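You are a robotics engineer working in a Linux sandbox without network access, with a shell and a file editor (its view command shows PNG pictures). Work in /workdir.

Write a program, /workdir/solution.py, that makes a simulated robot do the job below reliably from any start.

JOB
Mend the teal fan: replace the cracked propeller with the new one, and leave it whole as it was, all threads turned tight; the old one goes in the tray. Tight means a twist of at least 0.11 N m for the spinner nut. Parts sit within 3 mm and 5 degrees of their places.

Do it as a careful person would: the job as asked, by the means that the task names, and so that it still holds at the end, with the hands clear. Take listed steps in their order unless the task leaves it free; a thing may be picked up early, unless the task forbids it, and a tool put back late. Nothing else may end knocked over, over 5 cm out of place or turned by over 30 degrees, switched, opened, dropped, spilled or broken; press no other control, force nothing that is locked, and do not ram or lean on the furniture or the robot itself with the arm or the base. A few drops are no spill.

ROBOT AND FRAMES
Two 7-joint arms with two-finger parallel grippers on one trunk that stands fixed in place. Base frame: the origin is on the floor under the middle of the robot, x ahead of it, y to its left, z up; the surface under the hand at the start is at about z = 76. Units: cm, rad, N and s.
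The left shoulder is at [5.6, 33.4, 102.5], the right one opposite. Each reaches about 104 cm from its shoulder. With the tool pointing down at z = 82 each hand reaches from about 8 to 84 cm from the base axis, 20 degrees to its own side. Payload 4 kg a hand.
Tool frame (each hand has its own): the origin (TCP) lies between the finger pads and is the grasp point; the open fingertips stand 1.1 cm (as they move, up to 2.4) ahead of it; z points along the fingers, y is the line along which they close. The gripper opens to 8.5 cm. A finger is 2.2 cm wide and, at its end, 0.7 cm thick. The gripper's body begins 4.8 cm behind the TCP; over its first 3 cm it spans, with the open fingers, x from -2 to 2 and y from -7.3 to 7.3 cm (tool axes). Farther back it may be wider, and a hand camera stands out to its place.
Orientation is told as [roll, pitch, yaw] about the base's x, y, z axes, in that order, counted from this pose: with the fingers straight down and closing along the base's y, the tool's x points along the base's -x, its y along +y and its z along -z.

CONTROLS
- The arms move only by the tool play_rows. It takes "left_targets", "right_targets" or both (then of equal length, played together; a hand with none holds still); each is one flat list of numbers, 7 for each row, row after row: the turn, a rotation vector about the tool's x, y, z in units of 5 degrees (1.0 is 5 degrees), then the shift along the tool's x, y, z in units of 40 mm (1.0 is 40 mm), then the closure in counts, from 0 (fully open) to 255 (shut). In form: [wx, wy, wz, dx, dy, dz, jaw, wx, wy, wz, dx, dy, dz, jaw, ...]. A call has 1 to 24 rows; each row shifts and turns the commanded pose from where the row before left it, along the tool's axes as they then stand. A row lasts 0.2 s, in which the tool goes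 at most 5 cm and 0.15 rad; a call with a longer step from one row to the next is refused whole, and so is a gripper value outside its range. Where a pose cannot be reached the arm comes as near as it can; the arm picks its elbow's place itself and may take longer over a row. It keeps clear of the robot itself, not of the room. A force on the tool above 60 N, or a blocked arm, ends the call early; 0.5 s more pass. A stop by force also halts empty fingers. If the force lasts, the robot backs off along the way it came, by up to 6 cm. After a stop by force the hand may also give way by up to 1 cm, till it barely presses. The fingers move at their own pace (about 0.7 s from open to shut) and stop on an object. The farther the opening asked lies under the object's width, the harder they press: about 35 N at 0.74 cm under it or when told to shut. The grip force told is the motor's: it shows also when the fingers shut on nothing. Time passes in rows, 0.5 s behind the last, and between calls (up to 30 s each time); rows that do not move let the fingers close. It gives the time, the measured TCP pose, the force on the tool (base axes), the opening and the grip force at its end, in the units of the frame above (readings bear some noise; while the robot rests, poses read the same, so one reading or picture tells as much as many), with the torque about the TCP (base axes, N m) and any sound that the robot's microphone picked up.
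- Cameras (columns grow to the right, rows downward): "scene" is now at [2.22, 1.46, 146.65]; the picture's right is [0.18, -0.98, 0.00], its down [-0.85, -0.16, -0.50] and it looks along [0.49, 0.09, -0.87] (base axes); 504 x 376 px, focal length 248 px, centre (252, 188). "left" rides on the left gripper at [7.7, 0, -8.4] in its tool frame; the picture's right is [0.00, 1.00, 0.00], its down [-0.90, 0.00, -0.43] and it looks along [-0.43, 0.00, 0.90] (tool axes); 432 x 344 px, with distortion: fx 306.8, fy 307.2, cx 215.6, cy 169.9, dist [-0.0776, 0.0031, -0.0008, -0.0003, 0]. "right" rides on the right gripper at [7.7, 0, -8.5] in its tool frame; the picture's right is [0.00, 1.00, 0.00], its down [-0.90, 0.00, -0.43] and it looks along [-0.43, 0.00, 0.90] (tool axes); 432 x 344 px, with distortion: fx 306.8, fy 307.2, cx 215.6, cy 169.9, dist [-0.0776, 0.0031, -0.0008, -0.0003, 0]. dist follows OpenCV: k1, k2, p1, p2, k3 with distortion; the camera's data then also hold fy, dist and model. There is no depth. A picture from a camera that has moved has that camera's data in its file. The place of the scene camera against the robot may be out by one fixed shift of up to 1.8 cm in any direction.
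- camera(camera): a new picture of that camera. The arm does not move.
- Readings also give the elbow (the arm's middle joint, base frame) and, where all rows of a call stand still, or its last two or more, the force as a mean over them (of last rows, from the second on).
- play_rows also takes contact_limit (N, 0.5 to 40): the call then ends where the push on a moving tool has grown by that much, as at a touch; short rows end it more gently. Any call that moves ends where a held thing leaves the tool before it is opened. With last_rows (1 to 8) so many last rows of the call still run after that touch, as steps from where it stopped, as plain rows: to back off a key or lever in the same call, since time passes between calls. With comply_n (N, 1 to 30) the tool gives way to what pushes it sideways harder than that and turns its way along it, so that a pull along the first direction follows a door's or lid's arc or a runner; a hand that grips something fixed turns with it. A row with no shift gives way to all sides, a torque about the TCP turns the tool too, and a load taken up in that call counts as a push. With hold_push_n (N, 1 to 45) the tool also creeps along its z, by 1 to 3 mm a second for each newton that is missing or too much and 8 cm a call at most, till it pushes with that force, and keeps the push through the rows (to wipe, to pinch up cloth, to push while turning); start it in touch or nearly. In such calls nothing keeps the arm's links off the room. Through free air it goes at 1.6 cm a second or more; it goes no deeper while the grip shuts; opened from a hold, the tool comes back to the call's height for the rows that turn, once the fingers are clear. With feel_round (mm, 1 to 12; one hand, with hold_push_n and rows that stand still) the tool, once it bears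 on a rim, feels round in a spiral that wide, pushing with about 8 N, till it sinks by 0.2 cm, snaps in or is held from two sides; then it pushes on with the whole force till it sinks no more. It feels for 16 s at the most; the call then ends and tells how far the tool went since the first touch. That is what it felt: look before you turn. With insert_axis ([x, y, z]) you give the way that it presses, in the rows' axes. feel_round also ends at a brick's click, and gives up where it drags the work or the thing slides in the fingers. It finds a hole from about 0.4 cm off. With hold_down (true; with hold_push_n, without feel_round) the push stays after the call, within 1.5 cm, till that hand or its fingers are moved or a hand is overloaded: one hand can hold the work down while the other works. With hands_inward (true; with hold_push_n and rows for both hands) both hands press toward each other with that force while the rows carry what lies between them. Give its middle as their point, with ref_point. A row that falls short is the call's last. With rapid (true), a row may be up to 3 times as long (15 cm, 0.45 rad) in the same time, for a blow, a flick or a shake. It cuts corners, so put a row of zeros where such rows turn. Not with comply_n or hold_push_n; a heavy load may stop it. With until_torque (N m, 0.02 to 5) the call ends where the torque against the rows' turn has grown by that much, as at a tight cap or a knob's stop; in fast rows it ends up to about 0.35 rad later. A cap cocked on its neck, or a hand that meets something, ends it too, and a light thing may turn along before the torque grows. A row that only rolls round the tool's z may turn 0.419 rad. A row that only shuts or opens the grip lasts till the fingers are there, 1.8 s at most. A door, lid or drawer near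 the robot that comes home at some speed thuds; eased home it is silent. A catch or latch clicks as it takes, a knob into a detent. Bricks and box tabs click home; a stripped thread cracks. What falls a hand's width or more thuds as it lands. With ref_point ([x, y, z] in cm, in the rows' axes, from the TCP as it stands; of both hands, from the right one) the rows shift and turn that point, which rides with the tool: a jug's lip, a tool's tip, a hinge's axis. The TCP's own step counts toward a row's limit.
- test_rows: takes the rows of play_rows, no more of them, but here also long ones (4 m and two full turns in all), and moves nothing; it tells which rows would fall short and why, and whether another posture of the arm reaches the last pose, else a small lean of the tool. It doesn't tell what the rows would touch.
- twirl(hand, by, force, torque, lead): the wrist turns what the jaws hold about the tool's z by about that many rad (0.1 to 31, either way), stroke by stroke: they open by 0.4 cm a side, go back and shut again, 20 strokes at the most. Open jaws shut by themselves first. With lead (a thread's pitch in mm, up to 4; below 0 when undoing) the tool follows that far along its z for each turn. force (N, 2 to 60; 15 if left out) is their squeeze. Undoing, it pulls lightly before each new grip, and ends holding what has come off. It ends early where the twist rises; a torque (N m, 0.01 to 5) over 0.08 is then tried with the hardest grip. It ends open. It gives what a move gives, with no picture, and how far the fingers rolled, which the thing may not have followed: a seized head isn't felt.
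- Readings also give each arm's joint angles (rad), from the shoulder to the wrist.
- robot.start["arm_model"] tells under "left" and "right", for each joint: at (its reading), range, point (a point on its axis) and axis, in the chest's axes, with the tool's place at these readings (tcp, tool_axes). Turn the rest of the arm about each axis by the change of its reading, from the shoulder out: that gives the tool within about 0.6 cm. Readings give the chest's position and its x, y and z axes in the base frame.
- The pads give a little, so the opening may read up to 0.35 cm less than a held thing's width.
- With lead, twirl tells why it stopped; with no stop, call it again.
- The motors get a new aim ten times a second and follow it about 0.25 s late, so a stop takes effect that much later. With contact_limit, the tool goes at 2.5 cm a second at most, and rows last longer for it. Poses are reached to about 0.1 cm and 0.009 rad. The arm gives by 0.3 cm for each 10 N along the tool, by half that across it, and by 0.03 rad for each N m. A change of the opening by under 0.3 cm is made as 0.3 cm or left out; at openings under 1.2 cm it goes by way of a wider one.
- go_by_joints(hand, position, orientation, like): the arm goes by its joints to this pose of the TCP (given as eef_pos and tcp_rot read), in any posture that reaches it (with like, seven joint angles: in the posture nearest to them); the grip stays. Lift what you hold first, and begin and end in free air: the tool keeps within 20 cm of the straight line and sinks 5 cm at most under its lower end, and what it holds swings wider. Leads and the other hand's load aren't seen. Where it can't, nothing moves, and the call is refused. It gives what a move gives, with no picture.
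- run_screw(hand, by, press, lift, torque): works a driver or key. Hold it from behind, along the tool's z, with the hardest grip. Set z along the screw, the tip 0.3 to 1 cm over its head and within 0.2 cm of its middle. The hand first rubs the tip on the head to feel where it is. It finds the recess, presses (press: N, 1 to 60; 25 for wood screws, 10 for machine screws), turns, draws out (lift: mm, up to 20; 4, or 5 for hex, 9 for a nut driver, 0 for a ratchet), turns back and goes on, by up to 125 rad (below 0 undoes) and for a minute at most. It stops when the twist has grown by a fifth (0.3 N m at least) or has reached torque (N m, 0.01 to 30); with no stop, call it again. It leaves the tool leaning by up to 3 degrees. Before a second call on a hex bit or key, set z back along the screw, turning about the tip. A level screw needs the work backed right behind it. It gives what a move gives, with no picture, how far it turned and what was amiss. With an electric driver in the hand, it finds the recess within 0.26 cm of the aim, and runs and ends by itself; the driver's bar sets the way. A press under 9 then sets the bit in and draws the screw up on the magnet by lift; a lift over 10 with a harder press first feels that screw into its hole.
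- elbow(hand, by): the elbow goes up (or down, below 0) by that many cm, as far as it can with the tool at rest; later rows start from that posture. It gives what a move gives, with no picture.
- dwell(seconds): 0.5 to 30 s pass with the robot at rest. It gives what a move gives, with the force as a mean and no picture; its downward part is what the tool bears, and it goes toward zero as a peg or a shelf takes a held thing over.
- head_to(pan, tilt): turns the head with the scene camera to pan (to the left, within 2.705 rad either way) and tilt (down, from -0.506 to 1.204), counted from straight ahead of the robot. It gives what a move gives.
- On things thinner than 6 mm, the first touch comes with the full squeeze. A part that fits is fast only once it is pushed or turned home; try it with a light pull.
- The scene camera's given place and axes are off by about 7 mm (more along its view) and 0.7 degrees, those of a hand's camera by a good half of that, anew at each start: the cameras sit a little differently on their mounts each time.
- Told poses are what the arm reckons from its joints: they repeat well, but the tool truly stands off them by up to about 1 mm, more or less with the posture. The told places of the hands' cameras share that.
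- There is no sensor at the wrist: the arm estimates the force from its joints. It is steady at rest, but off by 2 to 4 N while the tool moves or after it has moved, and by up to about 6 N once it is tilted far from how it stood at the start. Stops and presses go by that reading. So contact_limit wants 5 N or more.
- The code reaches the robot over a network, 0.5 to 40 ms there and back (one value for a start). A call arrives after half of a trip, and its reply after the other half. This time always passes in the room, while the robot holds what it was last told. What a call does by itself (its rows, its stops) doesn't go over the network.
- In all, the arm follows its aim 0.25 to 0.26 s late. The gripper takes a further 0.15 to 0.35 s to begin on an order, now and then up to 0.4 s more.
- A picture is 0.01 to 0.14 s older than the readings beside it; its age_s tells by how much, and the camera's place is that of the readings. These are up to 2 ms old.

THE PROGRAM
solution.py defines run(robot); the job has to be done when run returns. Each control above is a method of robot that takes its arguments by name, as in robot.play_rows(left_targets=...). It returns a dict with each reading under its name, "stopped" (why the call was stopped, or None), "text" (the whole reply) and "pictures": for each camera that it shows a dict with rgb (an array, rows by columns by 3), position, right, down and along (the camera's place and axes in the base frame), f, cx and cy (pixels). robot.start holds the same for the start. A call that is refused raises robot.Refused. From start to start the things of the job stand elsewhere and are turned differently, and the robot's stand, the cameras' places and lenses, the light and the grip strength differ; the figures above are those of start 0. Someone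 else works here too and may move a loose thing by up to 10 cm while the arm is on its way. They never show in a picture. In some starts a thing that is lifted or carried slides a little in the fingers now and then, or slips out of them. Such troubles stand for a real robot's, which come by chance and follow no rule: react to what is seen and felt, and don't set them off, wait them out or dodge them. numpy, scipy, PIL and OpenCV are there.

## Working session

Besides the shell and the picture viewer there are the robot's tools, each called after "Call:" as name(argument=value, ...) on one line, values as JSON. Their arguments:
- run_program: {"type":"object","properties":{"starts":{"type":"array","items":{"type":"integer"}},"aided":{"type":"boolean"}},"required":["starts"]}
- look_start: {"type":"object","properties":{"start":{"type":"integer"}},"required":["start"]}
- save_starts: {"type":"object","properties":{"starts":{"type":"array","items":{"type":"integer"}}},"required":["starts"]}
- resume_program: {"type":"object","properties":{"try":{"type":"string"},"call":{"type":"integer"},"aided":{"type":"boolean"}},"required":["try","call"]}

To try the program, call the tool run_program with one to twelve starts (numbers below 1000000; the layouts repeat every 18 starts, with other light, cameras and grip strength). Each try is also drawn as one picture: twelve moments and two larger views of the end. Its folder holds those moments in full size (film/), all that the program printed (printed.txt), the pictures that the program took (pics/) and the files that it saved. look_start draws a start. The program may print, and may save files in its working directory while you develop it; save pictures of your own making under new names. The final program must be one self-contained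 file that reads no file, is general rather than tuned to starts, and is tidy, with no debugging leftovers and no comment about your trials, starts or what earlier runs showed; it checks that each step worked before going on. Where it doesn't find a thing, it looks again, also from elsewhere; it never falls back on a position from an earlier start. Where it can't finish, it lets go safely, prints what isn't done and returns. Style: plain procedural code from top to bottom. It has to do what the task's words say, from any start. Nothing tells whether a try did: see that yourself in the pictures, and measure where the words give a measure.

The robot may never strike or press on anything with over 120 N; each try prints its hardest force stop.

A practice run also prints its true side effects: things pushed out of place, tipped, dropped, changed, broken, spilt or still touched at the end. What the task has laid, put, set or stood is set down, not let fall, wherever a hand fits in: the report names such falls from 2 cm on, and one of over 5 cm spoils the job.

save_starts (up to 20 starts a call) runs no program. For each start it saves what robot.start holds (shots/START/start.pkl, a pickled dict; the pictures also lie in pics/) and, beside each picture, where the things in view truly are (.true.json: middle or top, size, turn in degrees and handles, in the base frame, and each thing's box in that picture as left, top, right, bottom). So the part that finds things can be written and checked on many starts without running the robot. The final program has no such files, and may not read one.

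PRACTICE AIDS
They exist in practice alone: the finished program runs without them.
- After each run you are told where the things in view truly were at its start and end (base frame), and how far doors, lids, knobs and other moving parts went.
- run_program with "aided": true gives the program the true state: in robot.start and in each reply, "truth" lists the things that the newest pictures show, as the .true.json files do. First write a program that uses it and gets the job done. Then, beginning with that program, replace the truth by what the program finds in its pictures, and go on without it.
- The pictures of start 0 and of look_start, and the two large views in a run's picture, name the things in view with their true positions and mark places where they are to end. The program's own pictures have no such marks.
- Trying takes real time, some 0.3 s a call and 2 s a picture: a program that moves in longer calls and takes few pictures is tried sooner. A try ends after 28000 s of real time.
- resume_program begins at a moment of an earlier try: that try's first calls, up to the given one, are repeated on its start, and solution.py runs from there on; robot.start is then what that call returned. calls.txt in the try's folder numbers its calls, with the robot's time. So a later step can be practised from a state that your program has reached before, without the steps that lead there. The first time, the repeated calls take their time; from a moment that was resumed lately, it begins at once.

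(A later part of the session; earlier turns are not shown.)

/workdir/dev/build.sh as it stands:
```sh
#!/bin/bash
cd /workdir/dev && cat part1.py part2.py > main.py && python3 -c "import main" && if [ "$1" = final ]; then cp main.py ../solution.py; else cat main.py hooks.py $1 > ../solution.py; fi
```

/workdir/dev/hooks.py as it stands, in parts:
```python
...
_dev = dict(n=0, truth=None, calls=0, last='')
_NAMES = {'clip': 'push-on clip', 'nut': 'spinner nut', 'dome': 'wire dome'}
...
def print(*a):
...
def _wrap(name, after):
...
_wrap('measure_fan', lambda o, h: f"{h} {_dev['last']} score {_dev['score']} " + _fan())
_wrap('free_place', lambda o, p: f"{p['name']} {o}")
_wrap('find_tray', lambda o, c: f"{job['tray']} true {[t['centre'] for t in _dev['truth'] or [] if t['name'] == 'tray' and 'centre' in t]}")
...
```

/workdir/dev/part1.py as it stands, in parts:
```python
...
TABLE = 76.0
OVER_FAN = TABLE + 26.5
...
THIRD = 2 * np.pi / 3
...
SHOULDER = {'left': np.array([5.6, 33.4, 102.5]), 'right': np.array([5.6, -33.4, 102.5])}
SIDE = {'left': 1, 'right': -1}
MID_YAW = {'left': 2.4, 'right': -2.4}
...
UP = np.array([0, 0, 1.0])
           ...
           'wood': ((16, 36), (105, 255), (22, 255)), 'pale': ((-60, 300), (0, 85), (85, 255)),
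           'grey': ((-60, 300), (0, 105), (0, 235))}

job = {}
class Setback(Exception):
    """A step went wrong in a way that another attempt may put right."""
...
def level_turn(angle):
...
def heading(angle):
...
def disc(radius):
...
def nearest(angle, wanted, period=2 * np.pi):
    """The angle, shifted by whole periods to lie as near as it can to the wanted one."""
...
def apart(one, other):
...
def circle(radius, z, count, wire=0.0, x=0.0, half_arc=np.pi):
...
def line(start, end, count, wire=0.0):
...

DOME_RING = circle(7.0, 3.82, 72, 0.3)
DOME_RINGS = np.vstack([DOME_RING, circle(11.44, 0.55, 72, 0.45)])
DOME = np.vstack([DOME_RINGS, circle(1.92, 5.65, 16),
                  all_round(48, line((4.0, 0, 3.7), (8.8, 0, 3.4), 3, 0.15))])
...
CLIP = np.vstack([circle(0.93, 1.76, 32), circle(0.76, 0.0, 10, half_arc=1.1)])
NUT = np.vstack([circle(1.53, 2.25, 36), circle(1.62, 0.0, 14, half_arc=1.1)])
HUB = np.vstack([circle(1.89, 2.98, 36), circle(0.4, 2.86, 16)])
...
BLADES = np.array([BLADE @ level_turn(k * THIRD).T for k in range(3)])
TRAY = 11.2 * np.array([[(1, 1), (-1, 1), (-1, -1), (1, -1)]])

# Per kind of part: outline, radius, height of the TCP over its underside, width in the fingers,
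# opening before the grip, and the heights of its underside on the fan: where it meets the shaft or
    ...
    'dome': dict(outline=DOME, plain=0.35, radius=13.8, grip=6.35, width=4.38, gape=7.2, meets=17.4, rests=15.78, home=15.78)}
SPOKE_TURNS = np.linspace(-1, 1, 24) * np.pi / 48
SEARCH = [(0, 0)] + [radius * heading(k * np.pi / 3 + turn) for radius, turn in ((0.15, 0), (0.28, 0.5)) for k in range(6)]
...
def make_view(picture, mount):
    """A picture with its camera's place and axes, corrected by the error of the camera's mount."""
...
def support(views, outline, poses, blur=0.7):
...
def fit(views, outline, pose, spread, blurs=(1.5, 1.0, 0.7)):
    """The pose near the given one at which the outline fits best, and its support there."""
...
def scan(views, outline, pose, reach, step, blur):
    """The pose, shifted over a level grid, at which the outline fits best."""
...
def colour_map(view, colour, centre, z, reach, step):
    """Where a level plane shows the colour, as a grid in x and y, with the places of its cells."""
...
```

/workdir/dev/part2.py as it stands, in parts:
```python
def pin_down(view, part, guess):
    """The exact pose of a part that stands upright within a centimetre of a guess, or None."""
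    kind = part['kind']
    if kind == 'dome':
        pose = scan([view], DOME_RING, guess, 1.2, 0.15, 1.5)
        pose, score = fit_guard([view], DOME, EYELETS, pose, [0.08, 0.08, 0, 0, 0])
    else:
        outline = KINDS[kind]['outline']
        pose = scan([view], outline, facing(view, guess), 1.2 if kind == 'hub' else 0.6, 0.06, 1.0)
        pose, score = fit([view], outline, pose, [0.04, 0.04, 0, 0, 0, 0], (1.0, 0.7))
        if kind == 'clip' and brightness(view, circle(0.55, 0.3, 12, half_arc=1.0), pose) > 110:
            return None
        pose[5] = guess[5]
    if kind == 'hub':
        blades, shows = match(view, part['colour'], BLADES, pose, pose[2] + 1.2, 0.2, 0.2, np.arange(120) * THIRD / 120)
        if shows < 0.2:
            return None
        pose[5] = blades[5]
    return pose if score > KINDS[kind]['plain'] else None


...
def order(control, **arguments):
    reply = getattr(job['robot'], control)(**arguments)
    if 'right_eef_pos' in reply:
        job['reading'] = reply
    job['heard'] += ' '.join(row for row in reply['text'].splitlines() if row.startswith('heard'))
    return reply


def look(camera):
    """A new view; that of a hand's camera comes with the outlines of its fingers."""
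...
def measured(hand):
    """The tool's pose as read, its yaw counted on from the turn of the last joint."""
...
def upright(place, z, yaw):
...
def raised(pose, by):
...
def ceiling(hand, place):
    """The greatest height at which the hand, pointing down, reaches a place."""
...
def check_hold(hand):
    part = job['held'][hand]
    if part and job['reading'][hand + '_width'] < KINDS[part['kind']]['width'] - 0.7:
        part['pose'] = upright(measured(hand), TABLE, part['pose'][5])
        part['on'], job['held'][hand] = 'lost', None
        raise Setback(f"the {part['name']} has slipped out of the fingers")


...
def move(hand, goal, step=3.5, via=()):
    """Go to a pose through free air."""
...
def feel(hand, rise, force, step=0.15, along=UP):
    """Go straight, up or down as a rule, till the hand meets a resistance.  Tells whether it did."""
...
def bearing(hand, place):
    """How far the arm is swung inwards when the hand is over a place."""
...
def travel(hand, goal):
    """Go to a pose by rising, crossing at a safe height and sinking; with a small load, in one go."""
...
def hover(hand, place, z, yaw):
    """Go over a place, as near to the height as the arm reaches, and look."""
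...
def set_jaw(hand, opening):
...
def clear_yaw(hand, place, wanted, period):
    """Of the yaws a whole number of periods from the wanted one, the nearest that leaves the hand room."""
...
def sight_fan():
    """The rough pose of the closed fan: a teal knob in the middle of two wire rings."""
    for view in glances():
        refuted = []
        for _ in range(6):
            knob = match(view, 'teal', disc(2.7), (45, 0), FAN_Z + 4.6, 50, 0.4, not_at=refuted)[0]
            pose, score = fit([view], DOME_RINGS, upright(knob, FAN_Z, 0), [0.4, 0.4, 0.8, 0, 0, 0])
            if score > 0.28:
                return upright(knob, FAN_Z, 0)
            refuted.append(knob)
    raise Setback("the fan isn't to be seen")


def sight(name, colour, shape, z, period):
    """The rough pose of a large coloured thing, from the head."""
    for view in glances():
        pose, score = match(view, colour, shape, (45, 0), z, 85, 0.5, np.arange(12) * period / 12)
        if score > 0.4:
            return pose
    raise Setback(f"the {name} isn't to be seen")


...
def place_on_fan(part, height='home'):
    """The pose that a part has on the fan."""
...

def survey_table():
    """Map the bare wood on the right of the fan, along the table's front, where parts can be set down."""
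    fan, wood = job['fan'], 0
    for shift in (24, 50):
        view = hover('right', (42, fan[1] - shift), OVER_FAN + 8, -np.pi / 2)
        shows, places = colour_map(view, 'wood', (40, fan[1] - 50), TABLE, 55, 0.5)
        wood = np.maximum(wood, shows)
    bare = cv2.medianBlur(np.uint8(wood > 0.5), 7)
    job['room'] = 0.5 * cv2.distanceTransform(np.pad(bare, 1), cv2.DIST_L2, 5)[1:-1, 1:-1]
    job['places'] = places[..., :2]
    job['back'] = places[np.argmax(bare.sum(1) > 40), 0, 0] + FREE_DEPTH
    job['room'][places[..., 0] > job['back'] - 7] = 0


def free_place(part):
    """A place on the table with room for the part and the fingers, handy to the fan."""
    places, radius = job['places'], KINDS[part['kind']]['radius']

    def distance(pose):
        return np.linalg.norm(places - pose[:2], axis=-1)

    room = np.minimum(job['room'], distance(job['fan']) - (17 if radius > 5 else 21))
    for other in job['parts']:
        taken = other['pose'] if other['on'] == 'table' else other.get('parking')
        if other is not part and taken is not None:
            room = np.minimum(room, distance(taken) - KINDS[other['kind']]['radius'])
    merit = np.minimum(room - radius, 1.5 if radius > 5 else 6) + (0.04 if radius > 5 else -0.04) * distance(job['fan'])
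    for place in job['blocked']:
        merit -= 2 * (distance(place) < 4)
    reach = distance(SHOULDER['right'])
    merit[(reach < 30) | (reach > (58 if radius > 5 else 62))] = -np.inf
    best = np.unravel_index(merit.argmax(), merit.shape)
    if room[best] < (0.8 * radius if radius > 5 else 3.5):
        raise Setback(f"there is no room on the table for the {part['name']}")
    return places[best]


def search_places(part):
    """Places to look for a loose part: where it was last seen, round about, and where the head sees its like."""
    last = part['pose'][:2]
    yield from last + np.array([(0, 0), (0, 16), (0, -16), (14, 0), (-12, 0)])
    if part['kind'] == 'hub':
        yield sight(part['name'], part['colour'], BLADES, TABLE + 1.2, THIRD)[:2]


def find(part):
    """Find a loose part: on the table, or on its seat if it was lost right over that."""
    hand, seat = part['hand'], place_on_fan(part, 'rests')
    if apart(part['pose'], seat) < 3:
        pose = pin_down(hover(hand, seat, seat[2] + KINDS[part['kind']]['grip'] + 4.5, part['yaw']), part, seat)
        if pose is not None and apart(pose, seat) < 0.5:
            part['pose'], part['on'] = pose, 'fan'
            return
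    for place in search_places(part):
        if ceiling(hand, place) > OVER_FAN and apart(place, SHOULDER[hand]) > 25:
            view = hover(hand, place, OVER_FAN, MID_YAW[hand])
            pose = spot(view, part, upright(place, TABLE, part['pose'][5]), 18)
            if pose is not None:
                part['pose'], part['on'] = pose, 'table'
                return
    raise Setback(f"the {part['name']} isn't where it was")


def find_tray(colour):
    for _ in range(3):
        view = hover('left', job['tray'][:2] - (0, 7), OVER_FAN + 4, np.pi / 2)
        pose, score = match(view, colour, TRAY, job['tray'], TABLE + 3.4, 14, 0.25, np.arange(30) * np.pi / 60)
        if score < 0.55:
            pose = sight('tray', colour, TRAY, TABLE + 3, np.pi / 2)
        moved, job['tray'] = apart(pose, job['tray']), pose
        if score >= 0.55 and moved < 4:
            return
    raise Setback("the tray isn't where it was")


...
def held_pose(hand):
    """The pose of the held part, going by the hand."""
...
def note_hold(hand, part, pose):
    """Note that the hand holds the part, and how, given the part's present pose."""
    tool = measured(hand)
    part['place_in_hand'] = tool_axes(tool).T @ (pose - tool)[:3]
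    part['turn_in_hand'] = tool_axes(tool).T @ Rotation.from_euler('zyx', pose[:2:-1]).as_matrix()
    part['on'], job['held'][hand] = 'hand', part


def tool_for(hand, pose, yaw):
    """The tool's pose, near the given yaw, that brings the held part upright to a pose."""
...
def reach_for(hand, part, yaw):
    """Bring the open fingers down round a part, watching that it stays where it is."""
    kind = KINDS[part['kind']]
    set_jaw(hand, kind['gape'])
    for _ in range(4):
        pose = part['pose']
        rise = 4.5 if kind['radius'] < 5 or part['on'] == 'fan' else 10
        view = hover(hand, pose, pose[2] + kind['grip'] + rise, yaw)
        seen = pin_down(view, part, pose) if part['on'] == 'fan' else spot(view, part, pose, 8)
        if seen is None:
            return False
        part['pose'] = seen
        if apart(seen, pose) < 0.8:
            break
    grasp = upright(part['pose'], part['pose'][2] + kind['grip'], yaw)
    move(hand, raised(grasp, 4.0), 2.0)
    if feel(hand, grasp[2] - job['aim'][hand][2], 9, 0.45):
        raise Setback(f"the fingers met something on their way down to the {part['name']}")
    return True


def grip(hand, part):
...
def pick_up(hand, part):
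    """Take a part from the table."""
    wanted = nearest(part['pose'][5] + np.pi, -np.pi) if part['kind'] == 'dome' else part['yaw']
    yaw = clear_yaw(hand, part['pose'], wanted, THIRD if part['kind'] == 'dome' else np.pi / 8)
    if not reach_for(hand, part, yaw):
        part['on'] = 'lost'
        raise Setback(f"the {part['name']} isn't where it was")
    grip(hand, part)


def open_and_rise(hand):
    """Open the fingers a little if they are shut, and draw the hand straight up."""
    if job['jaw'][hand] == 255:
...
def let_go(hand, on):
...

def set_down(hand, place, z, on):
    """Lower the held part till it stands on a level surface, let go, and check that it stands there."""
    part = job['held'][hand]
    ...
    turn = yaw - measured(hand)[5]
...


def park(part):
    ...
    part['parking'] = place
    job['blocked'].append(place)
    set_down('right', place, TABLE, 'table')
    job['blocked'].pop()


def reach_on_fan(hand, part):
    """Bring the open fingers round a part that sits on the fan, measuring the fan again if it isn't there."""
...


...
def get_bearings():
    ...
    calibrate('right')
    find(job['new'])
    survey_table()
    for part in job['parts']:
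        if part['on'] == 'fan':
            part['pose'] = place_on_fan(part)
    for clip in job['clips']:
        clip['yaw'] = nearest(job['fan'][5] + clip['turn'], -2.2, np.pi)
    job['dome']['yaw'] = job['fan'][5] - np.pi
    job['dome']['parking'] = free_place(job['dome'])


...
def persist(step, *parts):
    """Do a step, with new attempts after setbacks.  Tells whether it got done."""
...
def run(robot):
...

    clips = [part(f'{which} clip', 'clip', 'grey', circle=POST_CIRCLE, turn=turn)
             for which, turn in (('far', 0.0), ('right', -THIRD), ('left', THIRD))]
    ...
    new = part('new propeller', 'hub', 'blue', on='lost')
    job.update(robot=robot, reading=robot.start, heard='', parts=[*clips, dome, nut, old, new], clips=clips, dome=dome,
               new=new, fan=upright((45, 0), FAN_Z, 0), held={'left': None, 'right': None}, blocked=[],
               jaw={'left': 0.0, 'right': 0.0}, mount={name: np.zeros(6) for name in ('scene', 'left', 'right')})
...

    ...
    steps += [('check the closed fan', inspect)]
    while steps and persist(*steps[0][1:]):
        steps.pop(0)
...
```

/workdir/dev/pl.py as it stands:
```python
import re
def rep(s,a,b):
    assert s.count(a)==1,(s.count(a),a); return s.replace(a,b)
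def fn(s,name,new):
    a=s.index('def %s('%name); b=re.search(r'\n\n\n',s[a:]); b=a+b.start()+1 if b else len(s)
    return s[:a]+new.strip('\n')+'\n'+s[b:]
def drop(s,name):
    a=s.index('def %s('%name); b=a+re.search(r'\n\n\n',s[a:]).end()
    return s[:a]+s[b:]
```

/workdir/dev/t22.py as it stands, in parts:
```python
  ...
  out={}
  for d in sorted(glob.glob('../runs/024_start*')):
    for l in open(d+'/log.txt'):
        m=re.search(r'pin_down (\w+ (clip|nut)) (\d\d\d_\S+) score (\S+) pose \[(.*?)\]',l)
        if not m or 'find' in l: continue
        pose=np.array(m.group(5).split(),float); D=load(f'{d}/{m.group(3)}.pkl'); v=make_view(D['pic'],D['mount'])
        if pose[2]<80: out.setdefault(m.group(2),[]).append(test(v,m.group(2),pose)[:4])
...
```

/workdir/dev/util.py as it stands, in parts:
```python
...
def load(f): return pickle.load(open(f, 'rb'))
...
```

View /workdir/v/a.png

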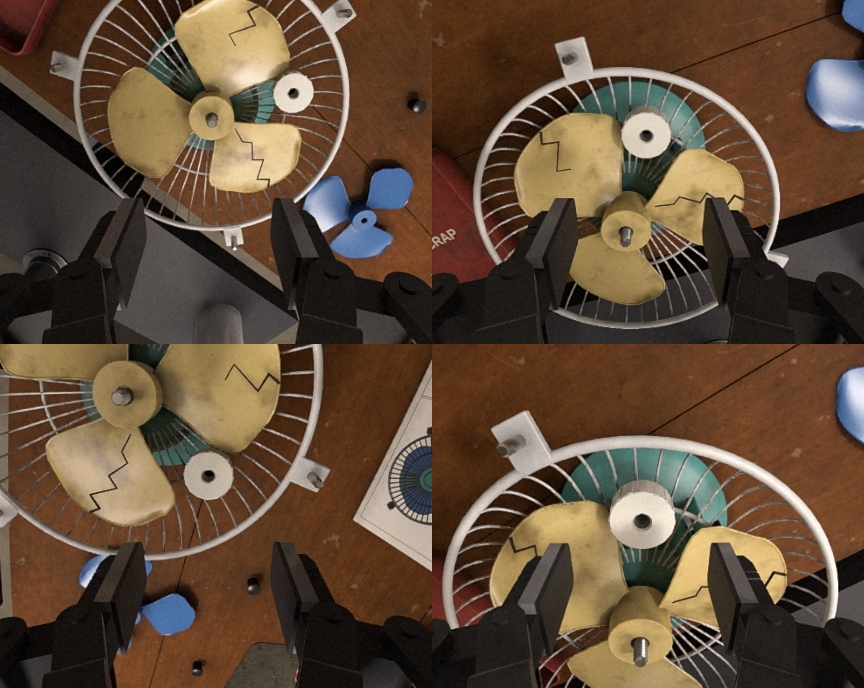

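```bash
cd /workdir/dev; cat > p6.py <<'E'
from pl import *
a=open('part1.py').read(); s=open('part2.py').read()
a=rep(a,"'grey': ((-60, 300), (0, 105), (0, 235))}","'dark': ((-60, 300), (0, 105), (0, 150))}")
a=rep(a,"DOME_RING = circle(7.0",'''def on_side(foot, top, length):
    """The outline of a round part that lies with its top towards x."""
    ends = [circle(radius, x, 12, half_arc=np.pi / 2)[:, [2, 1, 0, 5, 4, 3, 6]]
            for radius, x in ((foot, -length / 2), (top, length / 2))]
    sides = [line((-length / 2, y, 0), (length / 4, y, 0), 8) for y in (-foot, foot)]
    return np.vstack(ends + sides) + [0, 0, max(foot, top), 0, 0, 0, 0]


DOME_RING = circle(7.0''')
i=a.index("# Per kind of part:"); j=a.index("SPOKE_TURNS")
a=a[:i]+'''# Per kind of part: its outline and the support at which that is plain; its radius; the height of the
# TCP over its underside, its width in the fingers and the opening before the grip; and the heights
# of its underside over the table: where it meets the shaft or post, where it comes to rest on that,
# where it is home, and about where it lands if it falls onto the fan.
KINDS = {'clip': dict(outline=CLIP, plain=0.5, radius=1.0, grip=2.75, width=1.85, gape=4.2,
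                      meets=17.6, rests=16.48, home=16.3, lands=18.5),
         'nut': dict(outline=NUT, plain=0.5, radius=1.7, grip=3.0, width=3.34, gape=5.6,
                     meets=17.6, rests=16.95, home=16.2, lands=14.0),
         'hub': dict(outline=HUB, plain=0.5, radius=9.5, grip=4.25, width=3.72, gape=6.0,
                     meets=17.65, rests=13.22, home=13.22, lands=15.5),
         'dome': dict(outline=DOME, plain=0.35, radius=13.8, grip=6.35, width=4.38, gape=7.2,
                      meets=17.4, rests=15.78, home=15.78, lands=17.0)}
# The coloured patch of each kind: its shape, its height, the fineness of the search and its turns.
PATCHES = {'clip': (disc(0.95), 1.4, 0.15, [0]), 'nut': (disc(1.65), 1.7, 0.2, [0]),
           'hub': (BLADES, 1.2, 0.4, np.arange(12) * THIRD / 12), 'dome': (disc(3.0), 4.2, 0.3, [0])}
LIES = {'clip': {'upright': CLIP, 'on its side': on_side(0.76, 0.9, 1.7),
                 'upside down': np.vstack([circle(0.76, 1.85, 24), circle(0.34, 1.85, 12),
                                           circle(0.93, 0.2, 10, half_arc=1.1)])},
        'nut': {'upright': NUT, 'on its side': on_side(1.65, 1.5, 2.2),
                'upside down': np.vstack([circle(1.66, 2.25, 36), circle(0.47, 2.25, 16)])}}
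'''+a[j:]
a=fn(a,'match','''
def match(views, colour, corners, centre, z, reach, step, turns=(0.0,), not_at=()):
    """The pose at which polygons of a colour stand out most from their border, and how well (up to 1).

    Circles [x, y, radius] can be left out of the search."""
    size = np.linalg.norm(corners, axis=-1).max()
    border = int(np.ceil(min(1.5, 0.7 * size) / step))
    half = int(np.ceil(size / step)) + border + 1
    maps = [colour_map(view, colour, centre, z, reach + half * step, step) for view in views]
    shows, middles = np.mean([shown for shown, _ in maps], 0), maps[0][1][half:-half, half:-half]
    barred = sum(np.linalg.norm(middles[..., :2] - (x, y), axis=-1) < radius for x, y, radius in not_at)
    best = (-np.inf, None)
    for turn in turns:
        inside = np.zeros((2 * half + 1,) * 2, np.uint8)
        for polygon in corners @ level_turn(turn).T:
            cv2.fillPoly(inside, [np.round((polygon[:, ::-1] / step + half) * 16).astype(np.int32)], 1, shift=4)
        round_it = cv2.dilate(inside, cv2.getStructuringElement(cv2.MORPH_ELLIPSE, (2 * border + 1,) * 2)) - inside
        template = np.float32(inside / inside.sum() - round_it / round_it.sum())
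        scores = cv2.matchTemplate(shows, template, cv2.TM_CCORR) - barred
        cell = np.unravel_index(scores.argmax(), scores.shape)
        if scores[cell] > best[0]:
            best = (scores[cell], np.array([*middles[cell], 0, 0, turn]))
    return best[1], best[0]
''')
s=rep(s,"match(view, part['colour'], BLADES, pose, pose[2] + 1.2, 0.2, 0.2, np.arange(120) * THIRD / 120)","match([view], part['colour'], BLADES, pose, pose[2] + 1.2, 0.2, 0.2,\n                              np.arange(120) * THIRD / 120)")
s=rep(s,"match(view, 'teal', disc(2.7)","match([view], 'teal', disc(2.7)")
s=rep(s,"            refuted.append(knob)","            refuted.append((*knob[:2], 4.5))")
s=rep(s,"match(view, colour, shape, (45, 0)","match([view], colour, shape, (45, 0)")
s=rep(s,"match(view, colour, TRAY,","match([view], colour, TRAY,")
s=rep(s,"'clip', 'grey', circle","'clip', 'dark', circle")
s=fn(s,'spot','''
def patch_of(views, part, guess, reach, refuted=()):
    """Where the part's colour shows best in its shape, level with a guess and within reach; and how well."""
    not_at = [(*pose[:2], KINDS[part['kind']]['radius'] + 1) for pose in refuted]
    if part['kind'] in LIES:
        not_at += [(*other['pose'][:2], KINDS[other['kind']]['radius'] + 0.2) for other in job['parts']
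                   if other is not part and (other['kind'], other['on']) in (('clip', 'fan'), ('clip', 'table'), ('dome', 'table'))]
    if guess[2] < TABLE + 8:
        not_at.append((*job['fan'][:2], 11))
    shape, height, step, turns = PATCHES[part['kind']]
    pose, score = match(views, part['colour'], shape, guess, guess[2] + height, reach, step, turns, not_at)
    return upright(pose, guess[2], guess[5]), score


def likely_poses(view, part, guess, reach):
    """Rough poses at which a picture may show the part, the likeliest first."""
    refuted = []
    for _ in range(5):
        pose, score = patch_of([view], part, guess, reach, refuted)
        if score < 0.3:
            return
        yield pose
        refuted.append(pose)


def spot(view, part, guess, reach):
    """The pose of a part that stands upright on the table within reach of a guess, or None."""
    poses = (pin_down(view, part, rough) for rough in likely_poses(view, part, guess, reach))
    return next((pose for pose in poses if pose is not None), None)


def lie_of(views, part, guess):
    """How a small part lies on the table, and its pose; None and the guess if it isn't plain."""
    best = (0.55, None, guess)
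    for lie, outline in LIES[part['kind']].items():
        poses = np.array([scan(views, outline, upright(guess, guess[2], turn), 0.8, 0.1, 1.0)
                          for turn in np.arange(24) * np.pi / 12])
        pose = poses[support(views, outline, poses, 1.0).argmax()]
        pose, score = fit(views, outline, pose, [0.04, 0.04, 0, 0, 0, 0.08], (1.0, 0.7))
        score += 0.02 * (lie == 'upright')
        if score > best[0]:
            best = (score, lie, pose)
    return best[1:]
''')
s=fn(s,'search_places','''
def search_places(part):
    """Poses round which to look for a loose part: on the fan if it was lost there, then all over the bench."""
    last, fan = part['pose'], job['fan']
    if apart(last, fan) < 16:
        yield from [upright(fan, TABLE + KINDS[part['kind']]['lands'], last[5])] * 2
    shifts = [(x, y) for x in (0, 15, -15) for y in (0, 20, -20, 40, -40)]
    for shift in sorted(shifts, key=np.linalg.norm):
        yield upright(last[:2] + shift, TABLE, last[5])
    if part['kind'] == 'hub':
        yield upright(sight(part['name'], part['colour'], BLADES, TABLE + 1.2, THIRD), TABLE, last[5])


def within_reach(hand, place):
    return ceiling(hand, place) > OVER_FAN - 3 and apart(place, SHOULDER[hand]) > 22 and place[0] < job['back']


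def locate(part):
    """The rough pose of a loose part, wherever it lies and however, from two sides."""
    hand = part['hand']
    for count, place in enumerate(search_places(part)):
        if not within_reach(hand, place):
            continue
        on_fan = place[2] > TABLE + 8
        view = hover(hand, place, OVER_FAN + 8 * on_fan, MID_YAW[hand] + (-1) ** count * 0.9)
        for rough in likely_poses(view, part, place, 14 if on_fan else 22):
            if within_reach(hand, rough):
                views = [hover(hand, rough, OVER_FAN + 4 * on_fan, MID_YAW[hand] + turn) for turn in (-1.1, 1.1)]
                levels = [raised(rough, rise) for rise in np.arange(-3 if on_fan else 0, 3.1, 0.3)]
                pose, score = max((patch_of(views, part, level, 3) for level in levels), key=lambda seen: seen[1])
                if score > 0.42:
                    return pose
    raise Setback(f"the {part['name']} isn't to be found")
''')
s=drop(s,'find')
s=fn(s,'set_down','''
def lower_to(hand, place, z, yaw):
    """Carry the held part to a place and lower it till it meets something."""
    goal = tool_for(hand, upright(place, z, held_pose(hand)[5] + yaw - measured(hand)[5]), yaw)
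    travel(hand, raised(goal, 4.5))
    if not feel(hand, -3.0, 8, 0.5):
        feel(hand, -2.6, 6)


def set_down(hand, place, z, on):
    """Stand the held part on a level surface, let go, and check that it stands there."""
    part = job['held'][hand]
    lower_to(hand, place, z, clear_yaw(hand, place, part['yaw'], np.pi / 8))
    if held_pose(hand)[2] > z + 1.2 and len(job['blocked']) < 4:
        job['blocked'].append(place)
        raise Setback(f"the {part['name']} met something before it stood")
    let_go(hand, on)
    part['pose'][2] = z
    view = look(hand)
    pose = pin_down(view, part, part['pose'])
    if pose is None or part['kind'] in LIES and lie_of([view], part, pose)[0] != 'upright':
        part['on'] = 'lost'
        raise Setback(f"the {part['name']} doesn't stand where it was set down")
    part['pose'] = pose
''')
s=rep(s,"""    job['blocked'].append(place)
    set_down('right', place, TABLE, 'table')
    job['blocked'].pop()
""","""    set_down('right', place, TABLE, 'table')
""")
s=rep(s,"def reach_on_fan(hand, part):",'''def fetch(part, yaws):
    """Take a part however it lies, leaning away from the fan if it is close by, and lay it on a roomy place."""
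    hand, kind, pose = part['hand'], KINDS[part['kind']], part['pose']
    on_fan, distance = pose[2] > TABLE + 8, apart(pose, job['fan'])
    inwards = np.r_[(job['fan'] - pose)[:2] / distance, 0]
    way_in = 0 if on_fan else max(berth(part) - distance, 0)
    lean = 0 if on_fan else np.clip((19 - distance) / 9, 0, 0.7)
    set_jaw(hand, kind['gape'] - 0.6 * (part['kind'] == 'nut'))
    for yaw in yaws:
        grasp = np.r_[pose[:3] + kind['grip'] * UP - 1.5 * np.tan(lean) * inwards, 0, -lean, yaw]
        travel(hand, raised(grasp, 4.5) - np.r_[way_in * inwards, 0, 0, 0])
        if way_in and feel(hand, way_in, 6, 0.4, inwards):
            feel(hand, -way_in, 20, 0.4, inwards)
            continue
        feel(hand, -4.5 - 0.3 * on_fan, 6, 0.3)
        if measured(hand)[2] < grasp[2] + 0.9 and set_jaw(hand, 0) > 0.6 * kind['width']:
            break
        set_jaw(hand, kind['gape'])
        feel(hand, 4.5, 20, 0.5)
        feel(hand, -way_in, 20, 0.4, inwards)
    else:
        raise Setback(f"the fingers can't get at the {part['name']}")
    note_hold(hand, part, raised(pose, measured(hand)[2] - grasp[2]))
    if feel(hand, 6 if on_fan else 1.5, 12, 0.3) or feel(hand, -way_in, 12, 0.4, inwards):
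        let_go(hand, 'lost')
        raise Setback(f"the {part['name']} is caught")
    place = job['tray'] if hand == 'left' else free_place(part, 30)
    lower_to(hand, place, TABLE, SIDE[hand] * (np.pi / 2 - bearing(hand, place)))
    let_go(hand, 'lost')


def tip_over(part):
    """Give the small part under the right hand a quarter turn: take it leaning one way, leave it leaning the other."""
    yaw = job['aim']['right'][5]
    grasp = np.array([*part['pose'][:2] + 1.2 * heading(yaw), TABLE + 2.65, 0, 0.79, yaw])
    set_jaw('right', KINDS[part['kind']]['gape'])
    move('right', raised(grasp, 3), 1.5)
    feel('right', -3, 6, 0.3)
    set_jaw('right', 0)
    move('right', grasp + [0, 0, 1.5, 0, -1.31, 0], 0.5, [raised(grasp, 1.5)])
    feel('right', -1.8, 6)
    open_and_rise('right')


def find(part):
    """Find a lost part, and see to it that it stands upright: on its seat, or on the table clear of the fan."""
    hand, kind, seat = part['hand'], KINDS[part['kind']], place_on_fan(part, 'rests')
    if apart(part['pose'], seat) < 3:
        pose = pin_down(hover(hand, seat, seat[2] + kind['grip'] + 4.5, part['yaw']), part, seat)
        if pose is not None and apart(pose, seat) < 0.5:
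            part['pose'], part['on'] = pose, 'fan'
            return
    for _ in range(7):
        pose, lie = locate(part), None
        inwards = np.arctan2(*(job['fan'] - pose)[1::-1])
        on_fan, beside = pose[2] > TABLE + 8, apart(pose, job['fan']) < berth(part)
        if pose[2] < TABLE + 1.3 and not beside:
            pose, lie = look_closely(part, upright(pose, TABLE, pose[5]))
        part['pose'] = pose
        if lie == 'upright':
            part['on'] = 'table'
            return
        if beside and not on_fan:
            fetch(part, [clear_yaw(hand, pose, inwards, 2 * np.pi)])
        elif lie == 'on its side':
            fetch(part, [clear_yaw(hand, pose, nearest(pose[5], MID_YAW[hand]), np.pi)])
        else:
            fetch(part, [clear_yaw(hand, pose, nearest(inwards + turn, MID_YAW[hand], np.pi), np.pi)
                         for turn in (0, np.pi / 2, np.pi / 4)])
        if lie:
            tip_over(part)
    raise Setback(f"the {part['name']} can't be stood upright")


def look_closely(part, guess):
    """The exact pose of a part on the table and how it lies, if that is plain."""
    hand = part['hand']
    yaw = clear_yaw(hand, guess, MID_YAW[hand], np.pi / 8)
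    if part['kind'] not in LIES:
        pose = pin_down(hover(hand, guess, TABLE + 16, yaw), part, guess)
        return (guess, None) if pose is None else (pose, 'upright')
    views = [hover(hand, guess, TABLE + 8, clear_yaw(hand, guess, yaw + turn, np.pi / 8)) for turn in (-0.4, 0.4)]
    return lie_of(views, part, guess)[::-1]


def reach_on_fan(hand, part):''')
s=rep(s,"def free_place(part):\n",'''def berth(part):
    """How far from the fan's axis a part must stand for the hand to come straight down on it and lift it."""
    return max(21, 14.5 + KINDS[part['kind']]['radius'])


def free_place(part, from_fan=0):
''')
s=rep(s,"""    merit = np.minimum(room - radius, 1.5 if radius > 5 else 6) + (0.04 if radius > 5 else -0.04) * distance(job['fan'])
""","""    if radius > 5:
        merit = np.minimum(room - radius, 1.5) + 0.04 * distance(job['fan'])
    else:
        merit = np.minimum(room - radius, 4.2) - 0.06 * distance(place_on_fan(part))
    merit -= np.maximum(max(berth(part) + 1.5, from_fan) - distance(job['fan']), 0)
""")
s=rep(s,"(17 if radius > 5 else 21))","16.5)")
s=rep(s,"""        if seen is None:
            return False
""","""        if seen is None or part['on'] != 'fan' and apart(seen, job['fan']) < berth(part):
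            return False
""")
s=rep(s,"""    if not reach_for(hand, part, yaw):
        part['on'] = 'lost'
        raise Setback(f"the {part['name']} isn't where it was")
    grip(hand, part)
""","""    try:
        if not reach_for(hand, part, yaw):
            raise Setback(f"the {part['name']} isn't where it was")
        grip(hand, part)
    except Setback:
        part['on'] = 'lost'
        raise
""")
s=rep(s,"""    find(job['new'])
    survey_table()
    for part in job['parts']:
        if part['on'] == 'fan':
            part['pose'] = place_on_fan(part)
""","""    survey_table()
    for part in job['parts']:
        if part['on'] == 'fan':
            part['pose'] = place_on_fan(part)
    find(job['new'])
""")
s=rep(s,"""    job['dome']['parking'] = free_place(job['dome'])
""","""    for part in (job['dome'], job['nut']):
        part['parking'] = free_place(part)
""")
s=rep(s,"clips=clips, dome=dome,\n               new=new,","clips=clips, dome=dome,\n               nut=nut, new=new,")
s=rep(s,"    if part and job['reading'][hand + '_width'] < KINDS[part['kind']]['width'] - 0.7:","    if part and job['reading'][hand + '_width'] < part['grip width'] - 0.7:")
s=rep(s,"    part['on'], job['held'][hand] = 'hand', part\n","    part['on'], part['grip width'], job['held'][hand] = 'hand', job['reading'][hand + '_width'], part\n")
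i=s.index("    while steps and persist")
s=s[:i]+'''    undone = []
    while steps:
        task, step, *parts = steps.pop(0)
        if not persist(step, *parts):
            persist(recover)
            mislaid = any(part['on'] == 'lost' and part['kind'] in LIES for part in parts)
            if not mislaid or step in (screw_on, click_on):
                undone.append(task)
            if not mislaid or step is screw_on:
                break
    persist(withdraw)
    undone += [step[0] for step in steps]
    print('Not done: ' + '; '.join(undone) if undone else 'The fan is mended.')
'''
open('part1.py','w').write(a); open('part2.py','w').write(s)
E
python3 p6.py; cat >> hooks.py <<'E'
def _tt(part, pose):
    name = _NAMES.get(part['kind'], part['name'])
    L = [t for t in _dev['truth'] or [] if t['name'] == name and 'centre' in t]
    t = min(L, key=lambda t: apart(t['centre'], pose)) if L else None
    return f"true {t['centre']} tilt {t['tilt']}" if t else 'no truth'
_patch_of = patch_of
def patch_of(views, part, *a):
    p, s = _patch_of(views, part, *a)
    if len(views) == 2: _dev['tri'] = max(_dev.get('tri', 0) if _dev.get('trin') == _dev['n'] else 0, round(float(s), 2)); _dev['trin'] = _dev['n']
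    return p, s
_wrap('locate', lambda o, p: f"{p['name']} {_dev['last']} {o[:3]} tri {_dev.get('tri')} " + _tt(p, o))
_wrap('look_closely', lambda o, p, g: f"{p['name']} {_dev['last']} {o} " + _tt(p, o[0]))
_wrap('fetch', lambda o, p, y: f"{p['name']} {p['pose'][:3]}")
_wrap('tip_over', lambda o, p: '')
E
sed -i "s/_wrap('free_place', lambda o, p:/_wrap('free_place', lambda o, p, *a:/" hooks.py; ./build.sh; cat > t23.py <<'E'
from util import *
import re
def setup(D,state):
    job.update(load(state)); job['fan']=D['fan']
def V(f):
    D=load(f); v=make_view(D['pic'],D['mount']); v['fingers']=D['fingers']; return D,v
for run,state,idx in (('026','job_102',0),('027','job_164',4)):
    F=sorted(glob.glob(f'../runs/{run}_start8/*_right__drops.pkl')); i=0
    while i<len(F):
        D,v=V(F[i]); setup(D,f'../runs/022_start8/{state}.state'); part=job['parts'][idx]
        for p in job['clips']: p['on']='lost'
        g=upright(job['fan'],TABLE+KINDS[part['kind']]['lands'],0); ref=[]; c=[]
        for _ in range(3):
            p,s=patch_of([v],part,g,14,ref); ref.append(p); c.append((p[:2]-job['fan'][:2],round(s,2)))
        if i+2<len(F) and apart(load(F[i+1])['r']['right_eef_pos'],job['fan'])>1:
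            D2,v1=V(F[i+1]); v2=V(F[i+2])[1]; t=min([t for t in D2['truth'] if t['name'][-3:]==part['name'][-3:]],key=lambda t:apart(t['centre'],D2['r']['right_eef_pos']))
            on=t['centre'][2]>85; r=upright(t['centre'],g[2] if on else TABLE,0)
            t0=time.time(); p,s=max((patch_of([v1,v2],part,raised(r,z),3) for z in np.arange(-3 if on else 0,3.1,.3)),key=lambda x:x[1])
            print(c,'true',np.array(t['centre'][:2])-job['fan'][:2],t['tilt'],'tri err',p[:3]-t['centre'],round(s,2),round(time.time()-t0,1)); i+=3
        else: print(c); i+=1
out=[]
for d in sorted(glob.glob('../runs/024_start*')):
    for l in open(d+'/log.txt'):
        m=re.search(r'pin_down (\w+ (clip)) (\d\d\d_\S+) score (\S+) pose \[(.*?)\]',l)
        if not m or 'find' in l: continue
        pose=np.array(m.group(5).split(),float); D,v=V(f'{d}/{m.group(3)}.pkl')
        if pose[2]<80: out.append(match([v],'dark',disc(.95),pose,77.4,1,.15)[1])
print(np.sort(out))
E
python3 t23.py
```

```text
Traceback (most recent call last):
  File "/workdir/dev/t23.py", line 14, in <module>
    p,s=patch_of([v],part,g,14,ref); ref.append(p); c.append((p[:2]-job['fan'][:2],round(s,2)))
        ~~~~~~~~^^^^^^^^^^^^^^^^^^^
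  File "/workdir/dev/main.py", line 329, in patch_of
    pose, score = match(views, part['colour'], shape, guess, guess[2] + height, reach, step, turns, not_at)
                  ~~~~~^^^^^^^^^^^^^^^^^^^^^^^^^^^^^^^^^^^^^^^^^^^^^^^^^^^^^^^^^^^^^^^^^^^^^^^^^^^^^^^^^^^^
  File "/workdir/dev/main.py", line 269, in match
    maps = [colour_map(view, colour, centre, z, reach + half * step, step) for view in views]
            ~~~~~~~~~~^^^^^^^^^^^^^^^^^^^^^^^^^^^^^^^^^^^^^^^^^^^^^^^^^^^^
  File "/workdir/dev/main.py", line 255, in colour_map
    least, most = np.array(COLOURS[name]).T
                           ~~~~~~~^^^^^^
KeyError: 'grey'
```

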